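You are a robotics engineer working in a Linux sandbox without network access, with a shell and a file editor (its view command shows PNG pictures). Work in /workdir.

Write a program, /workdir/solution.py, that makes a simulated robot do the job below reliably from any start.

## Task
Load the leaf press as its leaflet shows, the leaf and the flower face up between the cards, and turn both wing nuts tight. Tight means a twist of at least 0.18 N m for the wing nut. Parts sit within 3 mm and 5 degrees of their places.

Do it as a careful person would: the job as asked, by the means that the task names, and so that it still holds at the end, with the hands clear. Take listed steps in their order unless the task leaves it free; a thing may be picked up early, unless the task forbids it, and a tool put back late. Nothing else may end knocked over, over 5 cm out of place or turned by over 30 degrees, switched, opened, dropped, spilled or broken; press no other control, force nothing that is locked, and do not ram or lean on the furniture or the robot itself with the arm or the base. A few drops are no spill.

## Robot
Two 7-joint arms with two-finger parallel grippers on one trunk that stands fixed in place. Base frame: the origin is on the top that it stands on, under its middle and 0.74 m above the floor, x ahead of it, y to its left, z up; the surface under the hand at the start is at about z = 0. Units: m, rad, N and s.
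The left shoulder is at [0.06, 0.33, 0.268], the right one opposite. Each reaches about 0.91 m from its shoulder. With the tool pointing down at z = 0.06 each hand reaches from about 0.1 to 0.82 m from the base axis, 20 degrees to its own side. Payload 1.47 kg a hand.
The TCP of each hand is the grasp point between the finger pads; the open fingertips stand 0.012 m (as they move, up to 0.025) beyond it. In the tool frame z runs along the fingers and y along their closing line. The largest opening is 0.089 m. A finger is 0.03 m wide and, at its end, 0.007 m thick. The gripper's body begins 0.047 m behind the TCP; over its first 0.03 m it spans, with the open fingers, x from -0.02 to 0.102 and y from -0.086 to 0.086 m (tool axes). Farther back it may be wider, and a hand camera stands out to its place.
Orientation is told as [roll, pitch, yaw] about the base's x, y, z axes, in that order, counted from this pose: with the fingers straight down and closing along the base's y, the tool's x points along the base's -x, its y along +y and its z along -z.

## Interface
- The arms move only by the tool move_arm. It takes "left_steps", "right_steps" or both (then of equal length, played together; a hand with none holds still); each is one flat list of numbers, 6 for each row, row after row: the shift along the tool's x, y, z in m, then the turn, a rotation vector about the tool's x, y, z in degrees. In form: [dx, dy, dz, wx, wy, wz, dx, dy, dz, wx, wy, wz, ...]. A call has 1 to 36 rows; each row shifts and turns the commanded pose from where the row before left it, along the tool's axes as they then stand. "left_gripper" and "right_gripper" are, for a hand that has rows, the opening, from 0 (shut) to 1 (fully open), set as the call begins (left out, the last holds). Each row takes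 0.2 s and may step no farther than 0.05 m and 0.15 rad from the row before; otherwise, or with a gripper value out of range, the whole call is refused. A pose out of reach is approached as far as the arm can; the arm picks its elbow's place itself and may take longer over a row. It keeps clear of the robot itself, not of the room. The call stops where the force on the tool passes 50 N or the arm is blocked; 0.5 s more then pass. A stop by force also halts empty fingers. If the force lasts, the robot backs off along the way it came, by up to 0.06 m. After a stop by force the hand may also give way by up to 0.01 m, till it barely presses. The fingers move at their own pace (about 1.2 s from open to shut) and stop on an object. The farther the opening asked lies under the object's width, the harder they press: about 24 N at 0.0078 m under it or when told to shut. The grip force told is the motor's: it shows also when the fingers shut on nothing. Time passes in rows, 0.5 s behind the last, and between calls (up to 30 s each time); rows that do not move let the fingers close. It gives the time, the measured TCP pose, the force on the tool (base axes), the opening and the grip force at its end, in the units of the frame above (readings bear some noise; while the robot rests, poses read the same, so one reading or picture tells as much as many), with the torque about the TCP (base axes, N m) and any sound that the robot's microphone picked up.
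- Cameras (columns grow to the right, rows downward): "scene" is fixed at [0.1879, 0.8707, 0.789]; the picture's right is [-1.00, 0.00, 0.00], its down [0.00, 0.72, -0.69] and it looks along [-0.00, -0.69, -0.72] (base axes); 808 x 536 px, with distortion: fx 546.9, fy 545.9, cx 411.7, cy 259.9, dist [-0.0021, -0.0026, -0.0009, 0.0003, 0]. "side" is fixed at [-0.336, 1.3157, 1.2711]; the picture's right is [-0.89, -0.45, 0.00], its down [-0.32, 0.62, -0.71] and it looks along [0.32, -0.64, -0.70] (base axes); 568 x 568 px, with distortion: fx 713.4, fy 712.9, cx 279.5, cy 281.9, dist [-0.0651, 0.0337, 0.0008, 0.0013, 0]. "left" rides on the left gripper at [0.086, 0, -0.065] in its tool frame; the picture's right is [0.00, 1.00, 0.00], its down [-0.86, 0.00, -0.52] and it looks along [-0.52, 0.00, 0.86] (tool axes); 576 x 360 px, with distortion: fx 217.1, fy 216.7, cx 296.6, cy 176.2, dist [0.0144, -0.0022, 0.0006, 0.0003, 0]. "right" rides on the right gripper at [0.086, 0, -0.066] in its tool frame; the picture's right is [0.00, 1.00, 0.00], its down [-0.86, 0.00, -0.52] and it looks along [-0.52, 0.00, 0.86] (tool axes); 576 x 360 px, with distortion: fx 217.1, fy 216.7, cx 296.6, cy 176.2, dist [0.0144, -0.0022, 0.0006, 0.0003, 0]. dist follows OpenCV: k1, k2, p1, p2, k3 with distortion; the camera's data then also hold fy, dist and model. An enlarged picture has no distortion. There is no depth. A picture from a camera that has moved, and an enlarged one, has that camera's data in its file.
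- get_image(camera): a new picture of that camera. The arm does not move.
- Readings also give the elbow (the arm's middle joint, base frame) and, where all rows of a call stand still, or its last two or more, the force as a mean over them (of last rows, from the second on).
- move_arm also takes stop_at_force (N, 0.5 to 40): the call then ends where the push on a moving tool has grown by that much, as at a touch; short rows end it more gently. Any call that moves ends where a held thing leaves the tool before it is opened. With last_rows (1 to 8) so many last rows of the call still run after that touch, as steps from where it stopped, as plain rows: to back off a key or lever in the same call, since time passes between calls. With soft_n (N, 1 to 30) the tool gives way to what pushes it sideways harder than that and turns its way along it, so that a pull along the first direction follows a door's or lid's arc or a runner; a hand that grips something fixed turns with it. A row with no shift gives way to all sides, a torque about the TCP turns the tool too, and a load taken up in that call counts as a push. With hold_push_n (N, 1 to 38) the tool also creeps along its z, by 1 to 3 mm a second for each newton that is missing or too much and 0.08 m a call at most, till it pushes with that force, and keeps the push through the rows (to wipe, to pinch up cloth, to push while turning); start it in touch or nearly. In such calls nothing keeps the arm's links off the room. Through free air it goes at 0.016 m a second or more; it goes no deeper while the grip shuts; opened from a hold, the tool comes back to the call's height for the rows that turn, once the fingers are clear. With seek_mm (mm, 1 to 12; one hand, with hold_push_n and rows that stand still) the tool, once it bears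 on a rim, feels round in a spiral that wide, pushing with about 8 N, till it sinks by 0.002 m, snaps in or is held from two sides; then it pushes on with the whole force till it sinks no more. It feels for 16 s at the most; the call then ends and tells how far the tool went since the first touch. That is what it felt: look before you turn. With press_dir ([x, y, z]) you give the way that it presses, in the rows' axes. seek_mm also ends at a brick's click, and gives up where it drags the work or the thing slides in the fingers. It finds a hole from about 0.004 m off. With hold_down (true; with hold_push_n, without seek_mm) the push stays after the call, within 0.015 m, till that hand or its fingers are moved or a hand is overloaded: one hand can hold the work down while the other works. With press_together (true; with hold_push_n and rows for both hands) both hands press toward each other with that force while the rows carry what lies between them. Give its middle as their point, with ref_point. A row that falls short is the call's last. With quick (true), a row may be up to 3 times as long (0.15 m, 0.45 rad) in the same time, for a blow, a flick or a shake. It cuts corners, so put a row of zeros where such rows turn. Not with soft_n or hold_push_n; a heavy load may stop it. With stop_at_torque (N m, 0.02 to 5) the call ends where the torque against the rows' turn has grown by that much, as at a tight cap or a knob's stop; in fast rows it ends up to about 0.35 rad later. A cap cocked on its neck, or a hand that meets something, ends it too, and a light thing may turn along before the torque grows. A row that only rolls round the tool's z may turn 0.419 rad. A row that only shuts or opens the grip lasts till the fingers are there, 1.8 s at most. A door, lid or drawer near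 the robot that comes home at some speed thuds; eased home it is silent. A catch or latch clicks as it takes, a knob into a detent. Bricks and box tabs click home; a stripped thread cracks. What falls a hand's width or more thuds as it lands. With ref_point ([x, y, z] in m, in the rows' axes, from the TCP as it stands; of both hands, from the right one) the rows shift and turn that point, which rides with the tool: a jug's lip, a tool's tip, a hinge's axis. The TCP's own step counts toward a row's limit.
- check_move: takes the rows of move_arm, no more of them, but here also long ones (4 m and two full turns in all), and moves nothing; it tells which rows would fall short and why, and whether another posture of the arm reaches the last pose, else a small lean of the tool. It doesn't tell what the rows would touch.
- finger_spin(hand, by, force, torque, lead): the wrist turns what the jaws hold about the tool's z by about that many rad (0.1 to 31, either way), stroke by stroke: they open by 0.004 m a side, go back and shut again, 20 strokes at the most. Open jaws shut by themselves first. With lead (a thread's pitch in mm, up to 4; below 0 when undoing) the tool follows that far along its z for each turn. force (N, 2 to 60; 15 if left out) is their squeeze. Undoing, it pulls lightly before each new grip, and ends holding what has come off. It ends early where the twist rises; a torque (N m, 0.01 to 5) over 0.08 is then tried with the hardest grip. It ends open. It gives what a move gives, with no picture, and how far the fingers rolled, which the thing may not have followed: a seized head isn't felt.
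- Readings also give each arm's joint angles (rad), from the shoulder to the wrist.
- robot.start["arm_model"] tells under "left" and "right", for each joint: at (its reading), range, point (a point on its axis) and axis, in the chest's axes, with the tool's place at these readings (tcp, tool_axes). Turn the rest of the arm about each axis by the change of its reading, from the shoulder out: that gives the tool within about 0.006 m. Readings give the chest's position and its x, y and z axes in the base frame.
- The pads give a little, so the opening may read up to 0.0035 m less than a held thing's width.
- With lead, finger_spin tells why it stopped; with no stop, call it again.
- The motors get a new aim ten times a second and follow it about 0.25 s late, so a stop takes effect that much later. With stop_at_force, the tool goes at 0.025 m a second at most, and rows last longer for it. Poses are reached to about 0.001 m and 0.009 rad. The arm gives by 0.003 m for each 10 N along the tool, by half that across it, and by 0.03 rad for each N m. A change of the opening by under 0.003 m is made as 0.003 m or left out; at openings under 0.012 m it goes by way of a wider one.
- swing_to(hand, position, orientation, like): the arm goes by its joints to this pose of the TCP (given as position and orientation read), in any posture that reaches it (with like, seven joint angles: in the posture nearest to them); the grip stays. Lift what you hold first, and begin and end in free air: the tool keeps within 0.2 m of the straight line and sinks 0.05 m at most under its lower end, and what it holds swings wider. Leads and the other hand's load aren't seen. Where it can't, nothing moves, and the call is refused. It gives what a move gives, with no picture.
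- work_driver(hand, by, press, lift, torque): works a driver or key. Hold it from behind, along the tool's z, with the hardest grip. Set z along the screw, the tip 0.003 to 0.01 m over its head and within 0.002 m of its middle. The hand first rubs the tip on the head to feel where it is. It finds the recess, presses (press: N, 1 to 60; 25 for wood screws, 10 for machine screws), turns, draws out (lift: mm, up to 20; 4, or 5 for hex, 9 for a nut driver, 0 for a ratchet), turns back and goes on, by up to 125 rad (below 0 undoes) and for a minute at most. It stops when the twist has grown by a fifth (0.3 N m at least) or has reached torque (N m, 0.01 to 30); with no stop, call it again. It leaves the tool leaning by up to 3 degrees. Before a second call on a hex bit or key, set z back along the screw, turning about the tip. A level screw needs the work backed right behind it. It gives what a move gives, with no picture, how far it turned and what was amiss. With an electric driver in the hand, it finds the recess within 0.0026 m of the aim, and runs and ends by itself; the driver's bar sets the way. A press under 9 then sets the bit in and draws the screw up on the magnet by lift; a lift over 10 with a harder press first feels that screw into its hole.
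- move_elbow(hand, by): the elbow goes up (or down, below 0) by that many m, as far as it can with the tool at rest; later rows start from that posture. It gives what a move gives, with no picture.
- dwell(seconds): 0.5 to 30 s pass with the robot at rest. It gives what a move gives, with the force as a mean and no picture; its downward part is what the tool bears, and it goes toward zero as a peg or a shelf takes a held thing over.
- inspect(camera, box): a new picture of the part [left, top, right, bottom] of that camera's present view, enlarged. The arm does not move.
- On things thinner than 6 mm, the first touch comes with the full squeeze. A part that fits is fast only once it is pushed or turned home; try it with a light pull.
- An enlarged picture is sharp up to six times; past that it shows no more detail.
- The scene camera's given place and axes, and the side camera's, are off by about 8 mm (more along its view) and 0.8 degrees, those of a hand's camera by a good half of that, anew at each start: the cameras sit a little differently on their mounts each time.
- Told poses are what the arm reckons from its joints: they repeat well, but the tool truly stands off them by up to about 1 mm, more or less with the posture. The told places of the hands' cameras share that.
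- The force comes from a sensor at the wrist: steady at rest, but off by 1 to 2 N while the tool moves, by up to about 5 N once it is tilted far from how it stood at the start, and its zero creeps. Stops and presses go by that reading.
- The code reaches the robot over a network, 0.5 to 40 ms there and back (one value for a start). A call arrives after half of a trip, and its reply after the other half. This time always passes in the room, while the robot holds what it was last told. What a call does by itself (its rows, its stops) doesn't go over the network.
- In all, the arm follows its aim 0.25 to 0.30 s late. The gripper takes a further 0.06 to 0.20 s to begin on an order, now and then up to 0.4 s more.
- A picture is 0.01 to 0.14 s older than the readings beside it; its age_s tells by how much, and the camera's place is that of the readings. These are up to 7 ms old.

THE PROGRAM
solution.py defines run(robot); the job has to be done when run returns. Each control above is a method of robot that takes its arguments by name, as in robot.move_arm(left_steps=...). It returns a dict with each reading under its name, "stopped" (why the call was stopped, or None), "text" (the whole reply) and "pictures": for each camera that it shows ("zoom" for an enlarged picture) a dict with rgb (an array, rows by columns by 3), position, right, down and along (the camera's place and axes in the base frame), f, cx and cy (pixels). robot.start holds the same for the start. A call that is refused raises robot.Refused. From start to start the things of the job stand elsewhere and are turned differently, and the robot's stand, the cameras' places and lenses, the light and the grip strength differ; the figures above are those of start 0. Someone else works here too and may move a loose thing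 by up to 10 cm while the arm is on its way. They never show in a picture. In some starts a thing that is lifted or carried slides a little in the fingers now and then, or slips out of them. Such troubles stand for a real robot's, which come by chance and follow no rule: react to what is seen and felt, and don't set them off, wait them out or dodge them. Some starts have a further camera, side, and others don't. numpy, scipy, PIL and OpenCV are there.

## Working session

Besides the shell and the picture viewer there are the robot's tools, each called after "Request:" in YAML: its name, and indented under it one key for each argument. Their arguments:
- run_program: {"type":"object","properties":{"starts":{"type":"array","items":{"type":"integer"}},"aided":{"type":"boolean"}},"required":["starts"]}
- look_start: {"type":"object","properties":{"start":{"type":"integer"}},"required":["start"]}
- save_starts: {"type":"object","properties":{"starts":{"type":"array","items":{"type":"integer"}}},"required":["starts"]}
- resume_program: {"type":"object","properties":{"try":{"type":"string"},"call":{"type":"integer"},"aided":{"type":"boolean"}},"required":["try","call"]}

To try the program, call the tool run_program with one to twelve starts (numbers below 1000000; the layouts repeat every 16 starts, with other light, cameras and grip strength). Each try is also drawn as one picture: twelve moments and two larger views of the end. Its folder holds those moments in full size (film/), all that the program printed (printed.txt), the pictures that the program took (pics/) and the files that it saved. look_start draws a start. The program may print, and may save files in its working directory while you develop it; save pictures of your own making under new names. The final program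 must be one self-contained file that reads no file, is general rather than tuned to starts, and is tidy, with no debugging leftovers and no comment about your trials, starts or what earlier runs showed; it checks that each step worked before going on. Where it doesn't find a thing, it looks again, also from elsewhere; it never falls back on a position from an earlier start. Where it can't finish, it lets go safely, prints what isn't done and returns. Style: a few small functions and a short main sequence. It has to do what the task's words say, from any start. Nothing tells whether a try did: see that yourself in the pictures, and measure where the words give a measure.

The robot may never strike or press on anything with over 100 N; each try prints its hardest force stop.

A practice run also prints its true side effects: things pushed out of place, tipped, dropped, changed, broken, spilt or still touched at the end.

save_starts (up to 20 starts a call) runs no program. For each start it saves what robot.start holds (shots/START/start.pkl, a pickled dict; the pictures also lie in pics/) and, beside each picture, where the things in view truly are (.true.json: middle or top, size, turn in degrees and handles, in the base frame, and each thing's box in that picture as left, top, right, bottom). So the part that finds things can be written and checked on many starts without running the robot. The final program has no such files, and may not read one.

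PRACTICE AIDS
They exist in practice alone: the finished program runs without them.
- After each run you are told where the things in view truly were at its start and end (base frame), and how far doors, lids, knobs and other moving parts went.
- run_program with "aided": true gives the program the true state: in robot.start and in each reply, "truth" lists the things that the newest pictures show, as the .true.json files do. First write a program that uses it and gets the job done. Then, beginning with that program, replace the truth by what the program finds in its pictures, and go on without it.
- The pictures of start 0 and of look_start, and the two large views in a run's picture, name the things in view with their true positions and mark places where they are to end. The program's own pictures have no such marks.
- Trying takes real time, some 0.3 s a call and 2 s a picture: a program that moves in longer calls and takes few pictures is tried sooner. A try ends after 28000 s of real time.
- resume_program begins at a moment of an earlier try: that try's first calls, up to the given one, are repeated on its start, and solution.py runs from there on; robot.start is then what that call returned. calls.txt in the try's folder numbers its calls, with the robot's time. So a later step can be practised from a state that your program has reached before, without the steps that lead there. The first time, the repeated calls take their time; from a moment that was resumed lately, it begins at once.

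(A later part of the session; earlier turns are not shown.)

```bash
cd /workdir/dev; cat src/d_job.py
```

```text
# ---------------------------------------------------------------- the workplace

class Bench:
    """The arms and what is known of the things on the table."""

    def __init__(self, robot):
        self.arms = [Arm(robot, "left"), Arm(robot, "right")]
        self.things = []  # what lies about loose
        self.slots = []  # where layers lay on their rests
        self.press = self.leaflets = None
        self.stack = []
        self.tight = []  # the ends of the press (1, -1) whose nuts are done
        self.in_doubt = False  # whether the part last taken may have reached the press
        self.tried = Counter()
        self.surveys = 0

    @property
    def stack_top(self):
        return SIZE["base"][2] + sum(SIZE[kind][2] for kind in self.stack)

    def stud(self, end):
        return apply(self.press.pose, (end * STUD_X, 0, STUD_TOP - SIZE["base"][2]))

    def loose(self, kind):
        """The things of a kind that are not yet part of the press."""
        if kind == "nut":
            def fitted(pose):
                return pose[2, 3] > 0.03 and any(apart(pose, flat(*self.stud(end))) < 0.03 for end in self.tight)
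        else:
            def fitted(pose):
                return self.stack[-1:] == [kind] and apart(pose, self.press.pose) < 0.03
        return [thing for thing in self.things if thing.kind == kind and not fitted(thing.pose)]

    def slot_of(self, slab):
        """The slot of the rests on which the thing lies squarely, if any."""
        return next((slot for slot in self.slots if slab.kind != "nut" and apart(slot, slab.pose) < 0.012
                     and abs(slot[:3, 0] @ slab.pose[:3, 0]) > 0.99), None)

    def use(self, arm):
        for other in self.arms:
            if other is not arm:
                other.park()

    def blocks(self, skip):
        """The top face and the size of all that is known to stand on the table, but for one thing."""
        blocks = [(flat(*nut_middle(thing.pose) + (0, 0, 0.01)), NUT_BLOCK) if thing.kind == "nut"
                  else (thing.pose, SIZE[thing.kind]) for thing in self.things if thing is not skip]
        blocks += [(slot @ flat(x, 0, 0), RAIL_BLOCK) for slot in self.slots for x in (RAIL_X, -RAIL_X)]
        if skip is not self.press:
            blocks += [(self.press.pose, SIZE["base"])]
            blocks += [(flat(0, 0, self.stack_top - SIZE["base"][2]) @ self.press.pose, SIZE[kind]) for kind in self.stack[-1:]]
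            blocks += [(flat(*self.stud(end) + (0, 0, 0.01)), NUT_BLOCK) if end in self.tight
                       else (flat(*self.stud(end)), STUD_BLOCK) for end in (1, -1)]
        return blocks

    def clearances(self, points, skip):
        """For each block and point, how far the point lies beside the block and how far above it."""
        poses, sizes = zip(*[(inv(pose), size[:2]) for pose, size in self.blocks(skip)])
        local = np.array([apply(pose, points) for pose in poses])
        return (abs(local[..., :2]) - np.array(sizes)[:, None] / 2).max(2), local[..., 2]

    def gaps(self, points, skip=None):
        """How far the points stay from the leaflets and from each known thing."""
        beside = abs(points[:, 1:2] - self.leaflets[:, 1]) < 0.03
        ahead = np.where(beside, self.leaflets[:, 0], 1).min(1) + 0.5 * points[:, 2] - points[:, 0]
        return np.r_[ahead.min(), np.maximum(*self.clearances(points, skip)).min(1)]

    def clash(self, points, skip):
        """By how much the points would have to rise to clear the table and what stands on it."""
        beside, above = self.clearances(points, skip)
        return -above[beside < 0.0025].min(initial=points[:, 2].min())

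    def crowding(self, pose, opening, skip=None):
        """A cost for how near the hand comes to other things at this pose."""
        gaps = self.gaps(apply(pose, hand_points(opening)), skip)
        return 0.5 * np.maximum(0.018 - gaps, 0).sum() + 4.5 * np.maximum(-gaps, 0).sum()

    def choose(self, options, purpose):
        """Of (cost, poses, plan) take the cheapest whose poses one arm reaches, and clear the way for that arm.
        Choices that were made before for the same purpose count as dearer."""
        ranked = []
        for (cost, poses, plan), arm in product(options, self.arms):
            twists, radii = [abs(arm.twist(pose)) for pose in poses], np.array([arm.radius(pose) for pose in poses])
            if cost < np.inf and max(twists) < 2.85 and radii.max() < 0.71:
                key = (purpose, *np.round(split(poses[0]) / (0.03, 0.03, 1, 0.7, 0.2, 0.2)))
                cost += 0.002 * max(twists) + 0.02 * abs(radii - 0.42).max() + 0.002 * arm.parked
                cost += 0.1 * max(0.25 - min(norm(pose[:2, 3] - arm.foot * (1, -1)) for pose in poses), 0)
                cost += 0.004 * self.tried[key] ** 2 + 0.001 * self.tried[purpose, arm.side]
                ranked.append((cost, key, arm, poses, plan))
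        checked = {}

        def reached(arm, pose):
            if (arm, pose.tobytes()) not in checked:
                self.use(arm)
                checked[arm, pose.tobytes()] = arm.reaches(pose)
            return checked[arm, pose.tobytes()]

        for _, key, arm, poses, plan in sorted(ranked, key=lambda item: item[0]):
            if all(reached(arm, pose) for pose in poses):
                self.use(arm)
                self.tried.update([key, (purpose, arm.side)])
                log('choose',purpose,arm.side,_,split(poses[0]),len(checked))
                return arm, plan
        raise Mishap(f"no hand reaches to {purpose}")


def survey(bench):
    """Look over the table from high up, each time from other places, and list what lies there."""
    x, shift, lean = ((0.36, 0, 0.17), (0.4, 0.09, 0.22), (0.31, -0.07, 0.17))[bench.surveys % 3]
    bench.surveys += 1
    views = []
    for arm in bench.arms:
        bench.use(arm)
        for y in (0.05, 0.3, 0.55):
            arm.travel(hand(x, arm.sign * y + shift, SURVEY_HEIGHT - 0.02, 0, lean), SURVEY_HEIGHT - 0.02)
            arm.grip(FULL_OPENING)
            views.append(arm.look())
        arm.table_tone = table_tone(views[-3:])
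    for arm in bench.arms:
        if not arm.calibrated:
            calibrate(bench, arm, find_slabs(views, "card", (0.017,), 0.75))
    find_press(bench, views)
    list_things(bench, views)
    if bench.leaflets is None:
        bench.leaflets = find_leaflets(views)
        bench.slots = [flat(*thing.pose[:2, 3], REST_TOP, yaw_of(thing.pose)) for thing in bench.things
                       if thing.kind not in ("board", "nut")]
        sideways = [thing.pose[1, 3] for thing in bench.things + [bench.press]]
        for arm in bench.arms:
            arm.lane_span = (min(sideways) + 0.1, max(sideways) - 0.1)
    log('survey',' '.join('%s %.2f(%d,%d,%d)'%(s.kind,getattr(s,'score',0),*s.pose[:2,3]*1e3,np.degrees(yaw_of(s.pose))) for s in bench.things+[bench.press]))


def find_press(bench, views):
    """Find the bare base, or the top layer near to where the press stood. If it is hidden, it has not moved."""
    kind = (["base"] + bench.stack)[-1]
    slabs = [slab for slab in find_slabs(views, kind, (bench.stack_top,), 0.75) if is_kind(slab, kind)
             and (bench.press is None or apart(slab.pose, bench.press.pose) < 0.12)]
    if slabs:
        pose = flat(*slabs[0].pose[:2, 3], SIZE["base"][2], yaw_of(slabs[0].pose))
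        bench.press = Thing("base", facing(pose, bench.press.pose[:3, 0] if bench.stack else (1, 0, 0)))
    elif bench.press is None:
        raise Mishap("the press base was not seen")


def list_things(bench, views):
    """List the layers and nuts that are still wanted. Later on they may lie aslant or on one another."""
    if bench.slots:
        low, high = bench.arms[0].lane_span
        slabs = [slab for slab in find_slabs(views, "card", (0.017, 0.045), 0.58) if low - 0.22 < slab.pose[1, 3] < high + 0.22]
    else:
        slabs = find_slabs(views, "card", (0.017,), 0.75)
    nuts = [nut for nut in find_nuts(views, bench.press, bench.stack_top)
            if not any(slab.kind == "flower" and covers(slab, nut.pose, 0) for slab in slabs)
            and abs(nut.pose[1, 3] - bench.press.pose[1, 3]) < 0.33]
    nuts += [thing for thing in bench.things if thing.kind == "nut" and thing.pose[2, 3] > 0.03
             and all(apart(thing.pose, nut.pose) > 0.022 for nut in nuts)]
    bench.things = slabs + sorted(nuts, key=lambda nut: apart(nut.pose, bench.press.pose))
    wanted = Counter(ORDER[len(bench.stack):] + ("nut",) * (2 - len(bench.tight)))
    bench.things = [thing for kind, count in wanted.items() for thing in bench.loose(kind)[:count]]


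def calibrate(bench, arm, slabs):
    """Find how the hand's camera truly sits, by looking at a card or blotter from all sides."""
    slabs = [slab for slab in slabs if slab.kind in ("card", "leaf", "flower")][:5]
    if not slabs:
        raise Mishap("no card was seen")
    slab = min(slabs, key=lambda slab: abs(arm.radius(slab.pose) - 0.42) + 0.1 * (slab.kind != "card"))
    pose = flat(*slab.pose[:2, 3], REST_TOP + SIZE[slab.kind][2], yaw_of(slab.pose))
    bench.use(arm)
    views = []
    poses = [pose @ hand(0, 0, 0, turn) @ flat(-back, 0, -height) for turn in np.arange(4) * PI / 2
             for back, height in (((0, 0.08), (0.01, 0.16)) if round(turn / PI * 2) % 2 == 0 else ((0.06, 0.13),))]
    for goal in sorted(poses, key=lambda goal: round(arm.twist(goal), 1)):
        if abs(arm.twist(goal)) < 2.85 and arm.reaches(goal):
            arm.travel(goal)
            views.append(arm.look(pose, SLAB_VIEW))
    if len(views) < 3:
        raise Mishap("the card cannot be seen from enough sides")
    arm.mount, arm.calibrated = solve_mount(views, Thing(slab.kind, pose)), True


def persist(bench, what, step, *arguments):
    """Repeat a step until it reports that it is done; after a mishap let go, and look over the table again."""
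    look_again = False
    for _ in range(TRIES):
        try:
            if look_again:
                let_go(bench)
                survey(bench)
            look_again = False
            if step(bench, *arguments):
                log('DONE',what,bench.arms[0].state['t'],bench.arms[1].state['t'])
                checkpoint(bench)
                return
        except Mishap as mishap:
            print(f"{what}: {str(mishap)[:90]}") if "L" not in what and "N" not in what else None; log("MISHAP",what,mishap)
            look_again = True
    raise Unfinished(what)


def let_go(bench):
    """Put back what a hand still holds, and lift the hands clear."""
    for arm in bench.arms:
        origin, arm.taken_from = arm.taken_from, None
        if origin is not None and arm.holds():
            put_down(arm, origin)
        elif not arm.parked:
            if arm.read("gripper_force") > 4:
                arm.ease()
                arm.grip(arm.read("grip_width") + 0.008)
            arm.retreat()


# ---------------------------------------------------------------- taking and putting

def take(arm, goal, width, spare, margin=0.012, probe=0.0, slack=0.004):
    """Bring the open fingers down to the goal and close them on something of this width, give or take the slack.
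    They may stop short of the goal by the spare distance, on what it lies on, and they probe for that deeper."""
    arm.grip(min(width + margin, FULL_OPENING))
    approach = goal[:3, 2]
    arm.go(rigid(-0.07 * approach) @ goal)
    if arm.feel(0.035 * approach, 6, 0.004):
        raise Mishap("something is in the hand's way")
    arm.settle(rigid(-0.035 * approach) @ goal)
    growth = fingertip(width) - fingertip(width + margin)
    deeper = growth + probe if probe else 0
    short = arm.feel((0.035 + deeper) * approach)
    if short > deeper + spare:
        raise Mishap("the fingers came down on something")
    back = max(growth - 0.0004, 0.001) if short else 0
    arm.go(rigid(-max(back, deeper - short) * approach) @ arm.aim)
    arm.grip(max(width - slack - 0.002, 0))
    arm.follow([arm.aim])
    log('took',arm.read('grip_width'),width,arm.read('gripper_force'),short,deeper,arm.read('contact_force'))
    if not arm.holds() or abs(arm.read("grip_width") - width) > slack:
        raise Mishap("the fingers did not close on the part")
    arm.taken_from = arm.pose()


def carry(arm, goal):
    """Take the load to the goal: a nut over all the rest, a layer over the studs, the base just off the table."""
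    width = arm.read("grip_width")
    arm.travel(goal, NUT_CARRY_HEIGHT if width < 0.04 else CARRY_HEIGHT if width < 0.065 else 0)
    if not arm.holds():
        raise Mishap("the part slipped out")


def release(arm):
    arm.taken_from = None
    arm.grip(arm.read("grip_width") + 0.012)
    arm.rise(max(CARRY_HEIGHT - arm.aim[2, 3], 0.04))


def put_down(arm, goal):
    """Carry the load over the goal, lower it until it is there or touches, and let go."""
    carry(arm, flat(0, 0, 0.03) @ goal)
    arm.feel((0, 0, -0.03), 4)
    release(arm)


def span(kind, grasp):
    """The slab's width between the fingers."""
    return abs(grasp[1:3, 1]) @ SIZE[kind][1:]


def edge_grasp(kind, offset, azimuth, lean, slant):
    """The hand's pose in a slab's frame, with the fingers on its long edges and the slab aslant between them."""
    _, width, thickness = SIZE[kind]
    depth = GRIP_DEPTH + (width * abs(np.sin(slant)) - thickness * np.cos(slant)) / 2
    tips = rigid((offset, 0, -thickness / 2), (-slant, 0, 0)) @ hand(0, 0, -depth, azimuth, lean)
    return tips @ flat(0, 0, -fingertip(span(kind, tips)))


def slab_grasps(bench, slab, pose):
    """(cost, hand pose to take it, hand pose to lay it down) in the slab's frame, for the ways in which the
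    fingers find room to take a slab that lies at the pose."""
    roll = np.arcsin(pose[2, 1])
    leans = (0, 0.26, -0.26) + ((0.52, -0.45) if SIZE[slab.kind][2] > 0.01 else ())
    slants = [np.copysign(slant, roll) for slant in (0, 0.15, 0.3, 0.42) if 0 <= abs(roll) - slant < 0.65]
    if 0.03 < abs(roll) < 0.46:
        slants.append(roll)
    for offset, azimuth, lean, slant in product(np.linspace(-0.09, 0.09, 13), (0, PI), leans, slants):
        grasp = edge_grasp(slab.kind, offset, azimuth, lean, slant)
        width = span(slab.kind, grasp)
        clash = bench.clash(apply(pose @ grasp, np.r_[hand_points(width), hand_points(width + 0.012)]), slab)
        bite = GRIP_DEPTH - clash - 0.02 * abs(roll - slant)
        if bite > 0.001:
            cost = 0.15 * abs(offset) + 0.03 * abs(lean) + 0.2 * slant ** 2 + 12 * max(0.003 - bite, 0)
            raised = flat(0, 0, max(clash, 0)) @ pose @ grasp
            yield (cost + bench.crowding(raised, width + 0.012, slab), grasp,
                   edge_grasp(slab.kind, offset, azimuth, lean, 0))


def is_plain(grasp):
    return abs(grasp[0, 3]) < 1e-6 and grasp[2, 2] < -0.9999


def lookout(goal):
    """Where the hand stands to look at what it will take at the goal."""
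    return goal @ flat(0, 0, -0.11)


def sight_slab(bench, arm, slab, goal):
    """Measure the slab's pose from above the goal and from a little to the side of that."""
    arm.travel(lookout(goal))
    arm.grip(FULL_OPENING)
    views = [arm.look(slab.pose, SLAB_VIEW)]
    asides = [flat(*side * 0.06 * goal[:2, 1], 0) @ lookout(goal) for side in (1, -1)]
    for aside in sorted(asides, key=lambda pose: abs(pose[1, 3] - bench.press.pose[1, 3])):
        if arm.radius(aside) > 0.2 and arm.reaches(aside):
            arm.go(aside)
            views.append(arm.look(slab.pose, SLAB_VIEW))
            break
    pose = fit_lying(views, slab)
    if pose is None:
        raise Mishap(f"the {slab.kind} is not where it was")
    slab.pose = pose


def take_slab(bench, arm, slab, grasp):
    """Look at the slab from close by, take it and lift it."""
    for _ in range(3):
        before = slab.pose
        sight_slab(bench, arm, slab, before @ grasp)
        if apart(before, slab.pose) < 0.015:
            break
    arm.go(lookout(slab.pose @ grasp))
    take(arm, slab.pose @ grasp, span(slab.kind, grasp), GRIP_DEPTH - 0.0015, probe=0.002)
    arm.rise(0.02 if slab is bench.press else max(0.06 - apply(slab.pose, slab_outline(slab.kind))[:, 2].min(), 0.02))


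def shift_slab(bench, slab, places):
    """Move a slab to the best of (cost, pose) that can be reached, taking it wherever the fingers find room."""
    opening = SIZE[slab.kind][1] + 0.012
    options = [(cost + place_cost + bench.crowding(place @ level, opening, slab),
                [slab.pose @ grasp, lookout(slab.pose @ grasp), place @ level], (grasp, place, level))
               for cost, grasp, level in slab_grasps(bench, slab, slab.pose) for place_cost, place in places]
    arm, (grasp, place, level) = bench.choose(options, f"shift the {slab.kind}")
    log('grasp',grasp[0,3],np.degrees(np.arcsin(grasp[2,1])))
    take_slab(bench, arm, slab, grasp)
    put_down(arm, place @ level)
    slab.pose = place


# ---------------------------------------------------------------- the press

def cramped(bench, pose):
    """By how much a press at this pose stands too near to the arms' columns or the trunk for the hands to work."""
    studs = apply(pose, [(STUD_X, 0, 0), (-STUD_X, 0, 0)])[:, :2]
    return max(0.16 - norm(studs, axis=1).min(),
               *[max(0.225 - arm.radius(pose), 0.2 - norm(studs - arm.foot, axis=1).min()) for arm in bench.arms], 0)


def make_room(bench):
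    """Move the base a little if it stands where the hands cannot work on it."""
    if cramped(bench, bench.press.pose) < 0.02:
        return True
    places = []
    for dx, dy, turn in product(np.arange(-0.02, 0.11, 0.01), np.arange(-0.08, 0.09, 0.01), np.linspace(-0.42, 0.42, 7)):
        pose = flat(dx, dy, 0) @ bench.press.pose @ flat(0, 0, 0, turn)
        if cramped(bench, pose) < 0.018:
            gaps = bench.gaps(apply(pose, slab_outline("base")), bench.press)
            if gaps.min() > 0.012:
                places.append((cramped(bench, pose) + np.maximum(0.035 - gaps, 0).sum() + 0.01 * abs(turn)
                               + 0.2 * np.hypot(dx, dy) + 0.05 * (np.hypot(dx, dy) > 0.043), pose))
    if not places:
        return True
    places = sorted(places, key=lambda item: item[0])[:3]
    log('room',[(c,p[:2,3],yaw_of(p)) for c,p in places])
    shift_slab(bench, bench.press, places)
    bench.press.pose = facing(bench.press.pose, (1, 0, 0))
    return True


def sight_stud(bench, arm, end, reach):
    """Look at a stud's tip from where the hand stands, and shift the press's pose to match."""
    stud = flat(*bench.stud(end))
    tip = find_disc(arm.look(stud, [2 * reach + 0.008] * 2), stud, STUD_TIP_RADIUS, reach)
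    if tip is None:
        raise Mishap("the stud is not where it was")
    bench.press.pose = rigid(tip - stud[:3, 3]) @ bench.press.pose


def sight_press(bench, arm, azimuth):
    """Measure the press's pose by the stud under the camera and the base's long edges. Gives the view."""
    press = bench.press
    arm.travel(hand(*press.pose[:2, 3], LOOK_HEIGHT - 0.02, azimuth))
    arm.grip(FULL_OPENING)
    view = arm.look(press.pose, SLAB_VIEW)
    end = 1 if arm.aim[:3, 0] @ press.pose[:3, 0] > 0 else -1
    sight_stud(bench, arm, end, 0.016)

    def about_stud(yaw):
        return flat(*bench.stud(end)[:2], SIZE["base"][2], yaw) @ flat(-end * STUD_X, 0, 0)

    match, pose = best([fit_slab([view], about_stud(yaw), SIZE["base"], (0, 1, 0, 0, 0, 1), (0.0015, 0.0015))
                        for yaw in yaw_of(press.pose) + np.linspace(-0.07, 0.07, 15)])
    press.pose = about_stud(yaw_of(pose))
    log('press',match,press.pose[:2,3],np.degrees(yaw_of(press.pose)),(inv(pose)@press.pose)[1,3]*1e3)
    if match < 0.35:
        raise Mishap("the base's edges are not clear")
    return view


def seat_of(bench, kind):
    """The pose of the next layer once it lies in the press."""
    return flat(0, 0, bench.stack_top + SIZE[kind][2] - SIZE["base"][2]) @ bench.press.pose


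def layer_is_in(bench, kind, turns=(0, PI)):
    """Whether the layer lies on top of the stack, with a stud through it at the end that the camera is over."""
    over = [(0, [bench.press.pose @ hand(0, 0, LOOK_HEIGHT - SIZE["base"][2], turn)], turn) for turn in turns]
    arm, turn = bench.choose(over, f"check layer {len(bench.stack) + 1}")
    view = sight_press(bench, arm, yaw_of(bench.press.pose) + turn)
    seat, xs = seat_of(bench, kind), np.linspace(-0.07, 0.07, 29)
    match, pose = fit_slab([view], seat, SIZE[kind], (1, 1, 1, 0, 0, 1), (0.002, 0.0015), bright=False)
    outside, inside = [tones(view.patch(pose, xs, (-y, y))) for y in SIZE[kind][1] / 2 + np.array([0.0015, -0.0015])]
    stands_out = np.mean(abs(np.nanmedian(outside - inside, 0)) @ (1, 2)) > 0.125
    log('check',classify(view,seat,0.8).kind,match,np.mean(abs(np.nanmedian(outside - inside, 0)) @ (1, 2)),(inv(seat)@pose)[:3,3]*1e3)
    return (is_kind(classify(view, seat, 0.8), kind) and (stands_out or bool(bench.stack))
            and match > 0.4 and norm(pose[:3, 3] - seat[:3, 3]) < 0.005)


def pose_in_hand(arm, kind, guess):
    """The pose of the held layer in the tool frame, from its long edges and the hole under the camera."""
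    end = np.sign(guess[0, 0])
    view = arm.look(arm.pose() @ guess @ flat(end * 0.06, 0, 0), (0.1, 0.08))
    match, pose = best([fit_slab([view], view.tool @ guess, (0.26, *SIZE[kind][1:]), (0, 1, 1, 0, 1, 1), reaches, False)
                        for reaches in ((0.002, 0.002), (0.008, 0.004, 0.002))])
    hole = find_disc(view, pose @ flat(end * STUD_X, 0, 0), HOLE_RADIUS, 0.015, hole=True)
    log('in hand',match,(inv(guess)@inv(view.tool)@pose)[:3,3]*1e3,Rotation.from_matrix((inv(guess)@inv(view.tool)@pose)[:3,:3]).as_rotvec()*1e3)
    if match < 0.5 or hole is None or abs(pose[2, 0]) > 0.08:
        raise Mishap(f"the {kind} does not sit right in the fingers")
    return inv(view.tool) @ pose @ flat(apply(inv(pose), hole)[0] - end * STUD_X, 0, 0)


def thread_layer(bench, arm, kind, seat, held):
    """Lower the held layer over the studs until it or the fingertips meet the stack, and let go."""
    drop = STUD_TOP + 0.008 - bench.stack_top
    hover = flat(0, 0, drop) @ seat
    carry(arm, hover @ inv(held))
    for _ in range(2):
        held = pose_in_hand(arm, kind, held)
        arm.settle(hover @ inv(held))
        height = arm.feel((0, 0, -drop - 0.004), 4) - 0.004
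        log('lowered',height,arm.read('contact_force'),arm.read('moment'))
        if -0.004 < height < 0.009:
            release(arm)
            return
        arm.go(hover @ inv(held))
    raise Mishap(f"the {kind} does not go over the studs")


def prospect(bench, slab, shift):
    """A cost for shifting a slab: for what it would run into, and for the best grasp that it would leave."""
    outline = apply(slab.pose, slab_outline(slab.kind))
    blocked = max(bench.clash(outline + share * shift, slab) for share in (0, 0.5, 1)) - bench.clash(outline, slab)
    if shift @ slab.pose[:3, 2] > 0.25 * norm(shift):
        return 4 * blocked + 0.04
    return 4 * blocked + min([cost for cost, *_ in slab_grasps(bench, slab, rigid(shift) @ slab.pose)] + [0.1])


def nudges(bench, slab):
    """(cost, poses, plan) for shifting a slab with the shut fingers: pushing at an edge, or drawing it by its face."""
    half = np.array(SIZE[slab.kind]) / 2
    for (axis, distance), sign in product(((0, 0.03), (0, 0.055), (1, 0.022), (1, 0.045)), (1, -1)):
        way = flat(0, 0, 0, yaw_of(slab.pose))[:3, axis] * sign
        slope = way @ slab.pose[:3, 2]
        if slope < -0.15 or slope > 0.5 and distance > 0.03:
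            continue
        cost = 0.035 + 0.1 * distance + prospect(bench, slab, distance * way)
        stand_off = (0.021, 0.013)[axis]
        for aside, turn in product((None, 0, 0.5, -0.5), (0, PI)):
            point = np.zeros(3)
            if aside is not None:
                point[axis], point[1 - axis] = -sign * half[axis], aside * half[1 - axis]
            contact = hand(*apply(slab.pose, point) + (0, 0, fingertip(0)), yaw_of(slab.pose) + turn)
            path = [rigid(along * way) @ contact for along in np.linspace(0, distance, 4)]
            if aside is None:
                if slope < 0.2:
                    yield cost + 0.015, [path[0], lookout(path[0]), path[-1]], (draw_slab, slab, path[0], distance * way)
                continue
            path = [rigid(-stand_off * way) @ contact] + [rigid((0.006 - stand_off) * way) @ pose for pose in path]
            depth = min(-max(bench.clash(apply(pose, hand_points(0)), slab) for pose in path) - 0.0007, 0.012)
            if depth > 0.002:
                start, end = flat(0, 0, -depth) @ path[0], flat(0, 0, -depth) @ path[-1]
                yield (cost + 0.1 * abs(point[1 - axis]) + 3 * max(0.005 - depth, 0), [start, lookout(start), end],
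                       (push_slab, slab, start, end[:3, 3] - start[:3, 3]))


def touch_down(arm, goal):
    """Bring the shut fingers down at the goal, to a little below it at most. Gives how far above it they touch."""
    arm.travel(lookout(goal))
    arm.grip(0)
    arm.go(flat(0, 0, 0.04) @ goal)
    return arm.feel((0, 0, -0.044), 3) - 0.004


def push_slab(bench, arm, slab, start, shift):
    height = touch_down(arm, start)
    if height > 0.004:
        raise Mishap("the fingers came down on something")
    arm.rise(max(-height - 0.001, 0) + 0.001)
    left = arm.feel(shift, 8, 0.003)
    log('pushed',height,left,shift)
    arm.go(rigid(-0.3 * shift) @ arm.aim)
    arm.rise(0.07)
    slab.pose = rigid(0.8 * shift) @ slab.pose


def draw_slab(bench, arm, slab, start, shift):
    if touch_down(arm, start) < -0.0035:
        raise Mishap(f"the fingers did not meet the {slab.kind}")
    arm.follow([rigid(share * shift) @ arm.aim for share in np.linspace(0, 1, 30)], hold_push_n=5)
    log('drawn',shift,arm.read('contact_force'))
    arm.rise(0.07)
    slab.pose = rigid(0.8 * shift) @ slab.pose


def restage(bench, arm, slab):
    """Lay a slab on a free slot of the rests, where it can be taken by its middle."""
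    free = [flat(0, 0, SIZE[slab.kind][2]) @ slot for slot in bench.slots if apart(slot, slab.pose) > 0.01]
    places = [(max(0.26 - min(other.radius(slot) for other in bench.arms), 0) / 5, slot @ flat(0, 0, 0, turn))
              for slot in free for turn in (0, PI) if bench.clash(apply(slot, slab_outline(slab.kind)), slab) < 0.001]
    shift_slab(bench, slab, places)


def load_slab(bench, arm, slab, grasp, turn):
    """Take the slab by its middle and lower it over the studs."""
    sight_press(bench, arm, split(seat_of(bench, slab.kind) @ flat(0, 0, 0, turn) @ grasp)[3])
    take_slab(bench, arm, slab, grasp)
    bench.things.remove(slab)
    bench.in_doubt = True
    thread_layer(bench, arm, slab.kind, seat_of(bench, slab.kind) @ flat(0, 0, 0, turn), inv(arm.taken_from) @ slab.pose)
    if not layer_is_in(bench, slab.kind):
        raise Mishap(f"the {slab.kind} does not lie in the press")
    bench.stack.append(slab.kind)
    bench.in_doubt = False


def loadings(bench, slab):
    """(cost, poses, plan) for taking a slab to the press, or else to a better place first."""
    hides_press = any(covers(bench.press, flat(*point), 0) for point in apply(slab.pose, slab_outline(slab.kind)))
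    free_slot = len([thing for thing in bench.things if bench.slot_of(thing) is not None]) < len(bench.slots)
    for cost, grasp, _ in slab_grasps(bench, slab, slab.pose):
        poses = [slab.pose @ grasp, lookout(slab.pose @ grasp)]
        if is_plain(grasp) and not hides_press and slab.kind == ORDER[len(bench.stack)]:
            for turn, extra in ((0, 0), (PI, 0.06 * (slab.kind in ("leaf", "flower")))):
                goal = seat_of(bench, slab.kind) @ flat(0, 0, 0, turn) @ grasp
                yield cost + extra, poses + [goal, lookout(goal)], (load_slab, slab, grasp, turn)
        elif free_slot:
            yield cost + (0.005 if bench.slot_of(slab) is None else 0.02), poses, (restage, slab)


def has_landed(bench, kind):
    """Whether a layer that was last seen in the fingers has come to lie in the press, over both studs."""
    try:
        return all(layer_is_in(bench, kind, (turn,)) for turn in (0, PI))
    except Mishap:
        if all(bench.slot_of(slab) is not None for slab in bench.loose(kind)):
            raise
        return False


def add_layer(bench, kind):
    """Work toward the next layer lying in the press. One that lies astray comes before those on the rests,
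    and if none is to be seen, whatever else lies astray is cleared away."""
    count = len(bench.stack)
    landed, bench.in_doubt = bench.in_doubt and has_landed(bench, kind), False
    if landed:
        bench.things = [thing for thing in bench.things if thing.kind != kind or apart(thing.pose, bench.press.pose) > 0.02]
        bench.stack.append(kind)
        return True
    slabs, options = bench.loose(kind), []
    strays = [slab for slab in slabs or bench.things if bench.slot_of(slab) is None and slab.kind in (kind, *ORDER[:-1])]
    for slab in strays[:1]:
        goals = [hand(*slab.pose[:2, 3], 0.035, yaw_of(slab.pose) + turn) for turn in (0, PI)]
        arm, goal = bench.choose([(0, [lookout(goal)], goal) for goal in goals], f"look at the {slab.kind}")
        sight_slab(bench, arm, slab, goal)
        options += nudges(bench, slab)
    options += [option for slab in strays[:1] or slabs for option in loadings(bench, slab)]
    if not options:
        raise Mishap(f"no {kind} was seen where it can be taken")
    arm, (action, *details) = bench.choose(options, f"take layer {count + 1}")
    log('action',action.__name__)
    action(bench, arm, *details)
    return len(bench.stack) > count
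```

```bash
cd /workdir/dev; cat src/e_nuts.py; cat src/f_main.py; cat src/z_debug.py; cat src/m_drop.py 2>/dev/null || cat m_drop.py
```

```text
# ---------------------------------------------------------------- the wing nuts

def overlook(point, azimuth):
    """Where the hand stands for its camera to look almost straight down on a point."""
    return hand(point[0], point[1], max(point[2] + 0.06, 0.1), azimuth) @ flat(-0.068, 0, 0)


def look_down(bench, point, purpose, azimuths=np.arange(8) * PI / 4):
    """Bring a hand's camera over the point."""
    goals = [overlook(point, azimuth) for azimuth in azimuths]
    arm, goal = bench.choose([(bench.crowding(goal, 0.04), [goal], goal) for goal in goals], purpose)
    arm.travel(goal)
    return arm


def sight_nut(bench, arm, nut):
    place = nut_middle(nut.pose)
    levels = (bench.stack_top,) if place[2] > 0.035 else (0, REST_TOP)
    try:
        nut.pose = fit_nut(arm.look(flat(*place), (0.08, 0.08)), place, levels)
    except Mishap:
        bench.things = [thing for thing in bench.things if thing is not nut]
        raise


def search_by_press(bench):
    """Look straight down at the press's sides and ends, where it may hide a nut from the survey."""
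    corners = apply(bench.press.pose, [(0.1, 0.05, 0.08), (-0.1, -0.05, 0.08)])
    views = [look_down(bench, corner, "look beside the press").look() for corner in corners]
    bench.things += find_nuts(views, bench.press, bench.stack_top)


def is_upright(pose):
    return pose[2, 2] > 0.5


def wing_grasp(azimuth):
    """The hand's pose, in an upright nut's frame, with its fingers on the faces of the wings."""
    return hand(0, 0, HUB_HEIGHT + 0.0015 + fingertip(0.014), azimuth)


def tip_grasp(pose):
    """The hand's pose, in a lying nut's frame, with its camera on the wings' side and the far corners of
    its fingers on their tips."""
    wings = np.arctan2(pose[1, 2], pose[0, 2])
    return inv(pose) @ flat(*pose[:3, 3], wings) @ hand(0.0225, 0, fingertip(NUT_SPAN) - 0.0055)


def approach(bench, nut, grasp, opening):
    """(cost, poses) for taking a nut like this; the cost is endless if the fingers find no room."""
    goal = nut.pose @ grasp
    blocked = bench.clash(apply(goal, hand_points(opening)), nut) > 0.0005
    return np.inf if blocked else bench.crowding(goal, opening, nut), [goal, overlook(nut_middle(nut.pose), split(goal)[3])]


def take_nut(bench, arm, nut, grasp, width, **manner):
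    """Look at the nut once more with the hand turned as it will take it, and take it."""
    before = nut.pose
    arm.travel(overlook(nut_middle(before), split(before @ grasp)[3]))
    sight_nut(bench, arm, nut)
    if before[:3, 2] @ nut.pose[:3, 2] < 0.9:
        raise Mishap("the nut lies otherwise than before")
    nut.pose = facing(nut.pose, before[:3, 0])
    take(arm, nut.pose @ grasp, width, 0.003, **manner)
    arm.rise(0.03)


def on_board(bench, pose):
    """A nut's pose, shifted so that it rests on the middle of the top board."""
    low = apply(pose, np.vstack(nut_pieces()))[:, 2].min()
    return flat(*(bench.press.pose[:3, 3] - nut_middle(pose))[:2], bench.stack_top - low - 0.001) @ pose


def move_nut(bench, arm, nut, grasp, width, slack, place):
    take_nut(bench, arm, nut, grasp, width, margin=0.011, probe=0.003, slack=slack)
    put_down(arm, place @ grasp)
    nut.pose = place


def tippings(bench, nut):
    """(cost, poses, plan) for taking a lying nut by its wing tips and tipping it onto its hub on the top board."""
    grasp = tip_grasp(nut.pose)
    cost, poses = approach(bench, nut, grasp, NUT_SPAN + 0.011)
    for azimuth in np.arange(12) * PI / 6:
        place = on_board(bench, hand(0, 0, 0, azimuth, 1.1) @ inv(grasp))
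        yield (cost + bench.crowding(place @ grasp, NUT_SPAN, nut), poses + [place @ grasp, flat(0, 0, 0.04) @ place @ grasp],
               (move_nut, grasp, NUT_SPAN, 0.004, place))


def shiftings(bench, nut):
    """(cost, poses, plan) for taking a nut wherever the fingers find room, and laying it as it lies on the
    top board, turned so that it can be taken well."""
    points = apply(nut.pose, np.vstack(nut_pieces()))
    azimuths = np.r_[yaw_of(nut.pose) + np.arange(4) * PI / 2, yaw_of(bench.press.pose) + np.arange(12) * PI / 6]
    places = [on_board(bench, flat(0, 0, 0, turn) @ nut.pose) for turn in np.arange(8) * PI / 4]
    for azimuth, aside in product(azimuths, (0, 0.006, -0.006, 0.011, -0.011)):
        frame = flat(*nut_middle(nut.pose)[:2], points[:, 2].min(), azimuth)
        across = apply(inv(frame), points)[:, 1]
        width = np.ptp(across)
        grasp = inv(nut.pose) @ frame @ hand(aside, across.min() + width / 2, 0.0015 + fingertip(width))
        cost, poses = approach(bench, nut, grasp, width + 0.011)
        cost += 0.04 + abs(aside) + 0.01 * abs(np.sin(2 * (azimuth - yaw_of(nut.pose))))
        for place in places:
            next_grasp = wing_grasp(0) if is_upright(place) else tip_grasp(place)
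            yield (cost + 0.01 * (1 - place[0, 2]), poses + [place @ grasp, place @ next_grasp],
                   (move_nut, grasp, width, 0.012, place))


def strokes(bench, end, azimuth):
    """(cost, poses, azimuth) for a half turn of a hand over a stud that begins at the azimuth."""
    poses = [flat(*bench.stud(end)[:2], bench.stack_top) @ wing_grasp(azimuth - turn) for turn in np.linspace(0, PI, 5)]
    return sum(bench.crowding(pose, 0.044, bench.press) for pose in poses), poses, azimuth


def startings(bench, nut, end):
    """(cost, poses, plan) for taking an upright nut to the stud at this end of the press."""
    for turn, azimuth in product((0, PI), np.arange(16) * PI / 8):
        cost, poses = approach(bench, nut, wing_grasp(turn), 0.01)
        stroke_cost, stroke, _ = strokes(bench, end, azimuth)
        yield (cost + stroke_cost, poses + [overlook(bench.stud(end), azimuth - PI / 2), *stroke],
               (fit_on, wing_grasp(turn), end, azimuth))


def fit_on(bench, arm, nut, grasp, end, azimuth):
    """Take an upright nut, set it on the tip of a stud and screw it down."""
    take_nut(bench, arm, nut, grasp, WING_THICKNESS, margin=0.007)
    held = inv(arm.taken_from) @ nut.pose
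    log('held',held[:3,3]*1e3)
    carry(arm, overlook(bench.stud(end), azimuth - PI / 2))
    sight_stud(bench, arm, end, 0.024)
    bench.in_doubt = True
    above = hand(*bench.stud(end), azimuth) @ flat(-held[0, 3], 0, -held[2, 3] - 0.004)
    arm.go(flat(0, 0, 0.01) @ above)
    arm.settle(above)
    weight = arm.read("contact_force")[2]
    arm.feel((0, 0, -0.009), 3, 0.001)
    for _ in range(2):
        arm.follow([arm.yielding()] * 5, hold_push_n=9)
    sunk = above[2, 3] - arm.pose()[2, 3] - 0.004
    log('sunk',sunk,arm.read('contact_force'),TRUTH(arm))
    if not 0.0017 < sunk < 0.0055 and not catches(arm, weight):
        raise Mishap("the nut does not sit on the stud")
    arm.taken_from = None
    bench.things.remove(nut)
    screw_down(bench, arm, end, azimuth, [])


def catches(arm, weight):
    """Whether the held nut, given a quarter turn, holds on to the stud under a light pull."""
    arm.follow([arm.aim @ flat(0, 0, 0, angle) for angle in np.linspace(0, PI / 2, 12)], hold_push_n=9, stop_at_torque=0.09)
    arm.ease()
    arm.rise(0.004)
    caught = arm.read("contact_force")[2] < weight - 1.2
    log('catch',weight,arm.read('contact_force'))
    arm.rise(-0.004 if caught else 0.01)
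    return caught


def sits_on(bench, end):
    """The pose of the nut that sits on the stud at this end, if there is one."""
    nut = Thing("nut", flat(*bench.stud(end)[:2], bench.stack_top))
    arm = look_down(bench, bench.stud(end), "look at a stud")
    try:
        sight_nut(bench, arm, nut)
    except Mishap:
        return None
    with suppress(Mishap):
        sight_stud(bench, arm, end, 0.02)
    return nut.pose if apart(nut.pose, flat(*bench.stud(end))) < 0.009 and is_upright(nut.pose) else None


def screw_on(bench, end, pose):
    """Take hold of a nut that already sits on its stud, and screw it down."""
    bench.press.pose = flat(*(pose[:3, 3] - bench.stud(end))[:2], 0) @ bench.press.pose
    arm, azimuth = bench.choose([strokes(bench, end, yaw_of(pose) + turn) for turn in (0, PI)], "take a nut on its stud")
    goal = flat(*bench.stud(end)[:2], bench.stack_top) @ wing_grasp(azimuth)
    arm.travel(lookout(goal))
    take(arm, goal, WING_THICKNESS, 0.009, 0.007)
    arm.taken_from = None
    screw_down(bench, arm, end, azimuth, [0.0])


def half_turn(arm, azimuth, twists):
    """Turn the held nut until the hand stands half a turn from the azimuth; True as soon as the nut is tight.
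    Once it bites, the steps get short, their twists are listed, and a firmer push keeps the loose press still."""
    def remaining():
        return wrap(split(arm.pose())[3] - azimuth + PI / 2) + PI / 2

    while remaining() > 0.03:
        if twists and arm.read("contact_force")[2] < 20:
            for push in (17, 25, 25):
                arm.follow([arm.yielding()] * 4, hold_push_n=push)
        step = min(remaining(), 0.08 if twists else 0.4)
        arm.follow([arm.yielding() @ flat(0, 0, 0, step * share) for share in (1 / 3, 2 / 3, 1, 1, 1)],
                   hold_push_n=25 if twists else 13)
        twist = arm.read("moment")[2] - arm.idle_moment
        if twists or twist > 0.08:
            twists.append(twist)
            log('  step',remaining(),twist,arm.read('contact_force'),TRUTH(arm))
        if len(twists) > 2 and np.mean(twists[-3:]) > (TIGHT_TWIST if len(twists) < 16 else LEAST_TWIST):
            return True
        if len(twists) > 3 and max(twists[-4:]) < 0.06:
            twists.clear()
        if len(twists) > 22:
            raise Mishap("the nut does not get tight")
    return False


def screw_down(bench, arm, end, azimuth, twists):
    """Turn the held nut down in half turns from the azimuth until it is tight on the top board."""
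    heights = []
    while len(heights) < 6 or heights[-1] < heights[-6] - PITCH / 2:
        before = arm.pose()[:2, 3]
        tight = half_turn(arm, azimuth, twists)
        log('stroke',split(arm.pose())[:4],arm.read('contact_force'),arm.read('moment')[2],arm.idle_moment,TRUTH(arm))
        if not arm.holds():
            raise Mishap("the fingers lost the nut")
        arm.ease()
        heights.append(arm.pose()[2, 3])
        if tight:
            release(arm)
            if heights[-1] - wing_grasp(0)[2, 3] > bench.stack_top + 0.0025:
                raise Mishap("the nut jams above the board")
            bench.tight.append(end)
            bench.in_doubt = False
            return
        start = hand(*(before + arm.pose()[:2, 3]) / 2, heights[-1], azimuth)
        arm.grip(0.044)
        arm.follow([start @ flat(0, 0, 0, angle) for angle in np.linspace(PI, 0, 9)])
        arm.settle(start)
        arm.grip(0)
    raise Mishap("the nut does not run down the thread")


def add_nut(bench, end):
    """Work toward a nut sitting tight on the stud at this end of the press."""
    pose = sits_on(bench, end) if bench.in_doubt else None
    if pose is not None:
        screw_on(bench, end, pose)
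        return True
    bench.in_doubt = False
    if not bench.loose("nut"):
        search_by_press(bench)
    if not bench.loose("nut"):
        raise Mishap("no wing nut was seen")
    nut = min(bench.loose("nut"), key=lambda nut: apart(nut.pose, bench.press.pose))
    sight_nut(bench, look_down(bench, nut_middle(nut.pose), "look at a nut"), nut)
    options = [*shiftings(bench, nut), *(startings(bench, nut, end) if is_upright(nut.pose) else tippings(bench, nut))]
    arm, (action, *details) = bench.choose(options, f"take nut {len(bench.tight) + 1}")
    log('action',action.__name__,*details[1:-1])
    action(bench, arm, nut, *details)
    return end in bench.tight


def first_look(bench):
    for arm in bench.arms:
        arm.park()
    survey(bench)
    return True


def clear_hands(bench):
    let_go(bench)
    for arm in bench.arms:
        arm.park()
    return True


def run(robot):
    bench = Bench(robot)
    try:
        persist(bench, "finding the parts", first_look)
        persist(bench, "making room", make_room)
        for number, kind in enumerate(ORDER, 1):
            persist(bench, f"layer {number} ({kind})", add_layer, kind)
        for number, end in enumerate((1, -1), 1):
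            persist(bench, f"wing nut {number}", add_nut, end)
    except Unfinished as step:
        print(f"Not done: {step} and all after it.")
    with suppress(Mishap, robot.Refused):
        clear_hands(bench)


import pickle, os
np.set_printoptions(precision=4,suppress=True,linewidth=200)
VIEWS=[]
def fmt(a):
    if isinstance(a,(float,np.floating)): return '%.4g'%a
    if isinstance(a,(list,tuple)): return '['+' '.join(fmt(x) for x in a)+']'
    return str(a)
def log(*a):
    with open('log.txt','a') as f: f.write(' '.join(fmt(x) for x in a)+'\n')
def note(arm,options):
    r=arm.state; ex=[l[:200] for l in r['text'].split('\n') if not l.startswith(('t:','left_','right_','chest','stopped','head pan','stops so far')) and 'joints allow' not in l]
    if r['stopped'] or ex or arm.read('elbow')[2]<0.33: log(' *',r['t'],arm.side,split(arm.pose()),arm.read('contact_force'),'elb',arm.read('elbow')[2],(r['stopped'] or '')[:130],ex)
def VERSUS(views,pose):
    c=apply(pose,(0,0,-0.002)); near=[t for v in views for t in getattr(v,'truth',[]) if t['size'][0] in (0.2,0.21) and norm(np.array(t['centre'][:2])-c[:2])<0.03]
    if not near: return ''
    t=min(near,key=lambda t:norm(np.array(t['centre'])-c)); d=(apply(pose,(0,0,-t['size'][2]/2))-t['centre'])*1e3
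    return 'err(%.0f %.0f %.0f) tilt %d'%(*d,t['tilt'])
def keep(v,reply):
    v.truth=reply.get('truth',[])
    VIEWS.append(dict(rgb=v.rgb.astype(np.uint8),f=v.focal,c=v.centre,tool=v.tool,mount=v.arm.mount,side=v.arm.side,tone=v.arm.table_tone,t=v.arm.state['t'],truth=v.truth)); log('pic',len(VIEWS)-1); pickle.dump(VIEWS[-1],open('v%03d.pkl'%(len(VIEWS)-1),'wb')); return v
def checkpoint(bench):
    t=max(a.state['t'] for a in bench.arms)
    d={k:v for k,v in bench.__dict__.items() if k not in('arms','things','press')}; d['things']=[(t_.kind,t_.pose) for t_ in bench.things]; d['press']=bench.press.pose
    d['arms']=[{k:v for k,v in a.__dict__.items() if k not in('robot','state')} for a in bench.arms]
    pickle.dump(d,open('cp_%d_%d.pkl'%(len(bench.stack),len(bench.tight)),'wb'))
def restore(robot,path):
    d=pickle.load(open(path,'rb')); b=Bench.__new__(Bench); b.__dict__.update(d); b.things=[Thing(*t) for t in d['things']]; b.press=Thing('base',d['press']); b.arms=[]
    for s in d['arms']:
        a=Arm.__new__(Arm); a.__dict__.update(s); a.robot=robot; a.state=robot.dwell(seconds=0.5); a.resync(); b.arms.append(a)
    return b
def TRUTH(arm):
    p=arm.pose()[:2,3]
    return [(t['centre'][:2], t['yaw']) for t in arm.state.get('truth',[]) if t['name'] == 'press base' or t['name']=='wing nut' and norm(p-t['centre'][:2])<0.03]


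DROP = dict(n=Counter(), at=None, bench=None)
_follow, _take = Arm.follow, take
def take(arm, goal, width, *a, **k):
    _take(arm, goal, width, *a, **k)
    b = DROP['bench']; key = (len(b.stack), len(b.tight)); rng = DROP['rng']; DROP['at'] = None
    if 0.04 < width < 0.06 and SLABS or width < 0.04 and NUTS and arm.pose()[2, 3] < 0.2:
        key += (width < 0.01,)
        if DROP['n'][key] < 1 + (0.01 < width < 0.04):
            DROP['n'][key] += 1
            d0 = apart(arm.pose(), b.press.pose)
            DROP['at'] = rng.uniform(0.002, 0.15) if rng.random() < 0.65 else rng.uniform(0.002, max(d0, 0.1))
def follow(self, poses, **options):
    b = DROP['bench']
    if DROP['at'] is not None and self.taken_from is not None and not options:
        target = b.press.pose if self.read('grip_width') > 0.01 else flat(*b.stud(-1 if b.tight else 1))
        hit = [i for i, p in enumerate(poses) if apart(p, target) < DROP['at'] and p[2, 3] > 0.07]
        if hit:
            DROP['at'] = None; i = max(hit[0] - 1, 0)
            if i: _follow(self, poses[:i])
            _follow(self, poses[i:i + 4], **{f'{self.side}_gripper': float((self.read('grip_width') + 0.008) / FULL_OPENING)})
            log('DROPPED', self.state['t'], split(self.pose()))
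            raise Mishap('test drop')
    return _follow(self, poses, **options)
Arm.follow = follow
SLABS, NUTS = False, True
TRIES = 16

def run(robot):
    bench = DROP['bench'] = Bench(robot)
    DROP['rng'] = np.random.default_rng(int(robot.start['pictures']['left']['rgb'].sum()))
    try:
        persist(bench, "finding the parts", first_look)
        persist(bench, "making room", make_room)
        for number, kind in enumerate(ORDER, 1):
            persist(bench, f"L{number}", add_layer, kind)
        for number, end in enumerate((1, -1)[:2 * NUTS], 1):
            persist(bench, f"N{number}", add_nut, end)
    except Unfinished as step:
        print(f"Not done: {step} and all after it.")
    let_go(bench)
def first_look(bench):
    for arm in bench.arms:
        arm.park()
    survey(bench)
    return True
```

```bash
cd /workdir/dev; cat ed.py; cat dl.sh nl.sh lg.sh; ls /workdir /workdir/runs 2>/dev/null | head -80; nproc
```

```text
def sub(p, old, new):
    s=open(p).read(); assert s.count(old)==1, (p, old[:60], s.count(old)); open(p,'w').write(s.replace(old,new))
def between(p, a, b, new):
    s=open(p).read(); i=s.index(a); j=s.index(b,i) if b else len(s); open(p,'w').write(s[:i]+new+s[j:])
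A,B,C,D,N,F,Z=[f'/workdir/dev/src/{n}.py' for n in ('a_base','b_vision','c_arm','d_job','e_nuts','f_main','z_debug')]
#!/bin/bash
d=$(ls -d /workdir/runs/*_start$1 | tail -1); awk '/^pic/{p=$2;next} /^(lying|nut|survey)/{printf "p%s ",p} {print}' $d/log.txt | grep -vE '^(stud|hole|mount|press|choose (check|look|shift)|stroke|  step|in hand|lowered|action|DROPPED| \*)' | sed -E 's/ +/ /g; s/stopped short: stopped in row [0-9]+ \([a-z]+ hand\)//; s/; the commanded pose.*//; s/(survey).*/\1/; s/([0-9]\.[0-9]{3})[0-9]+/\1/g' | cut -c1-${C:-120}
#!/bin/bash
d=$(ls -d /workdir/runs/*_start$1 | tail -1); awk '/^pic/{p=$2;next} /^DONE (L6|layer 6)/{on=1} !on{next} /^(lying|nut|survey)/{printf "p%s ",p} {print}' $d/log.txt | grep -vE '^(stud|hole|mount|press|choose (check|look)|stroke|  step|in hand|lowered|held| \*)' | sed -E 's/ +/ /g; s/stopped short: stopped in row [0-9]+ \([a-z]+ hand\)//; s/; the commanded pose.*//; s/([0-9]\.[0-9]{3})[0-9]+/\1/g; s/\[ /[/g; s/ \]/]/g' | cut -c1-${C:-130}
#!/bin/bash
d=$(ls -d /workdir/runs/*_start$1 | tail -1); grep -v '^pic' $d/log.txt | cut -c1-${C:-210}
/workdir:
dev
pics
runs
shots
solution.py
start0

/workdir/runs:
002_start1
003_start8
004_start8
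005_start0
006_start0
007_start0
008_start11
009_start12
010_start12
011_start16
011_start17
011_start18
011_start19
011_start20
011_start21
011_start22
011_start23
012_start24
012_start25
012_start26
012_start27
012_start28
012_start29
012_start30
012_start31
013_start12
014_start0
015_start0
016_start0
017_start0
018_start0
019_start1
019_start3
019_start7
019_start9
020_start1
020_start9
021_start1
022_start1
023_start1
024_start1
025_start1
026_start1
027_start7
028_start7
029_start32
029_start34
029_start36
029_start37
029_start38
029_start42
030_start48
030_start50
030_start52
030_start53
030_start54
030_start58
031_start65
031_start67
031_start69
031_start70
032_start70
033_start70
034_start53
035_start69
036_start53
037_start69
038_start70
038_start72
038_start75
039_start72
2
```

```bash
cd /workdir/dev; ls /workdir/runs | tail -25; ./dl.sh 107 | sed -n '/DONE L5/,/DONE L6/p' | head -70
```

```text
035_start69
036_start53
037_start69
038_start70
038_start72
038_start75
039_start72
039_start73
039_start76
039_start77
040_start72
040_start73
040_start76
040_start77
041_start12
042_start88
042_start89
042_start91
042_start92
043_start107
043_start93
043_start94
044_start107
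044_start93
044_start94
DONE L5 896.6 884.8
p87 lying board 0.989 [0.234 0.371 0.026] 174.8 [0.383 0.101] err(1 -0 0) tilt 0
choose take layer 6 left 0.005 [ 0.234 0.371 0.041 -0.09 -0.001 0.006] 4
p91 lying board 0.982 [0.234 0.372 0.026] 174.9 [-0.031 0.467] err(0 0 0) tilt 0
took 0.055 0.056 21.2 0 0.004 [-0.6 0.4 1.8]
MISHAP L6 the board does not sit right in the fingers
p98 survey
check card 0.781 0.426 [-2.942 -1.142 -3.750]
p102 lying board 0.953 [0.237 0.373 0.025] 173.8 [0.366 0.160] err(0 -1 -0) tilt 0
choose take layer 6 left 0.010 [ 0.237 0.373 0.040 -0.108 -0.002 0.006] 4
p106 lying board 0.955 [0.237 0.373 0.025] 173.7 [0.411 0.164] err(0 -1 -0) tilt 0
took 0.055 0.056 21.5 0 0.004 [-0.2 0.8 0.5]
check board 0.989 0.654 [0.739 0.029 1.208 ]
DONE L6 1122 1040
```

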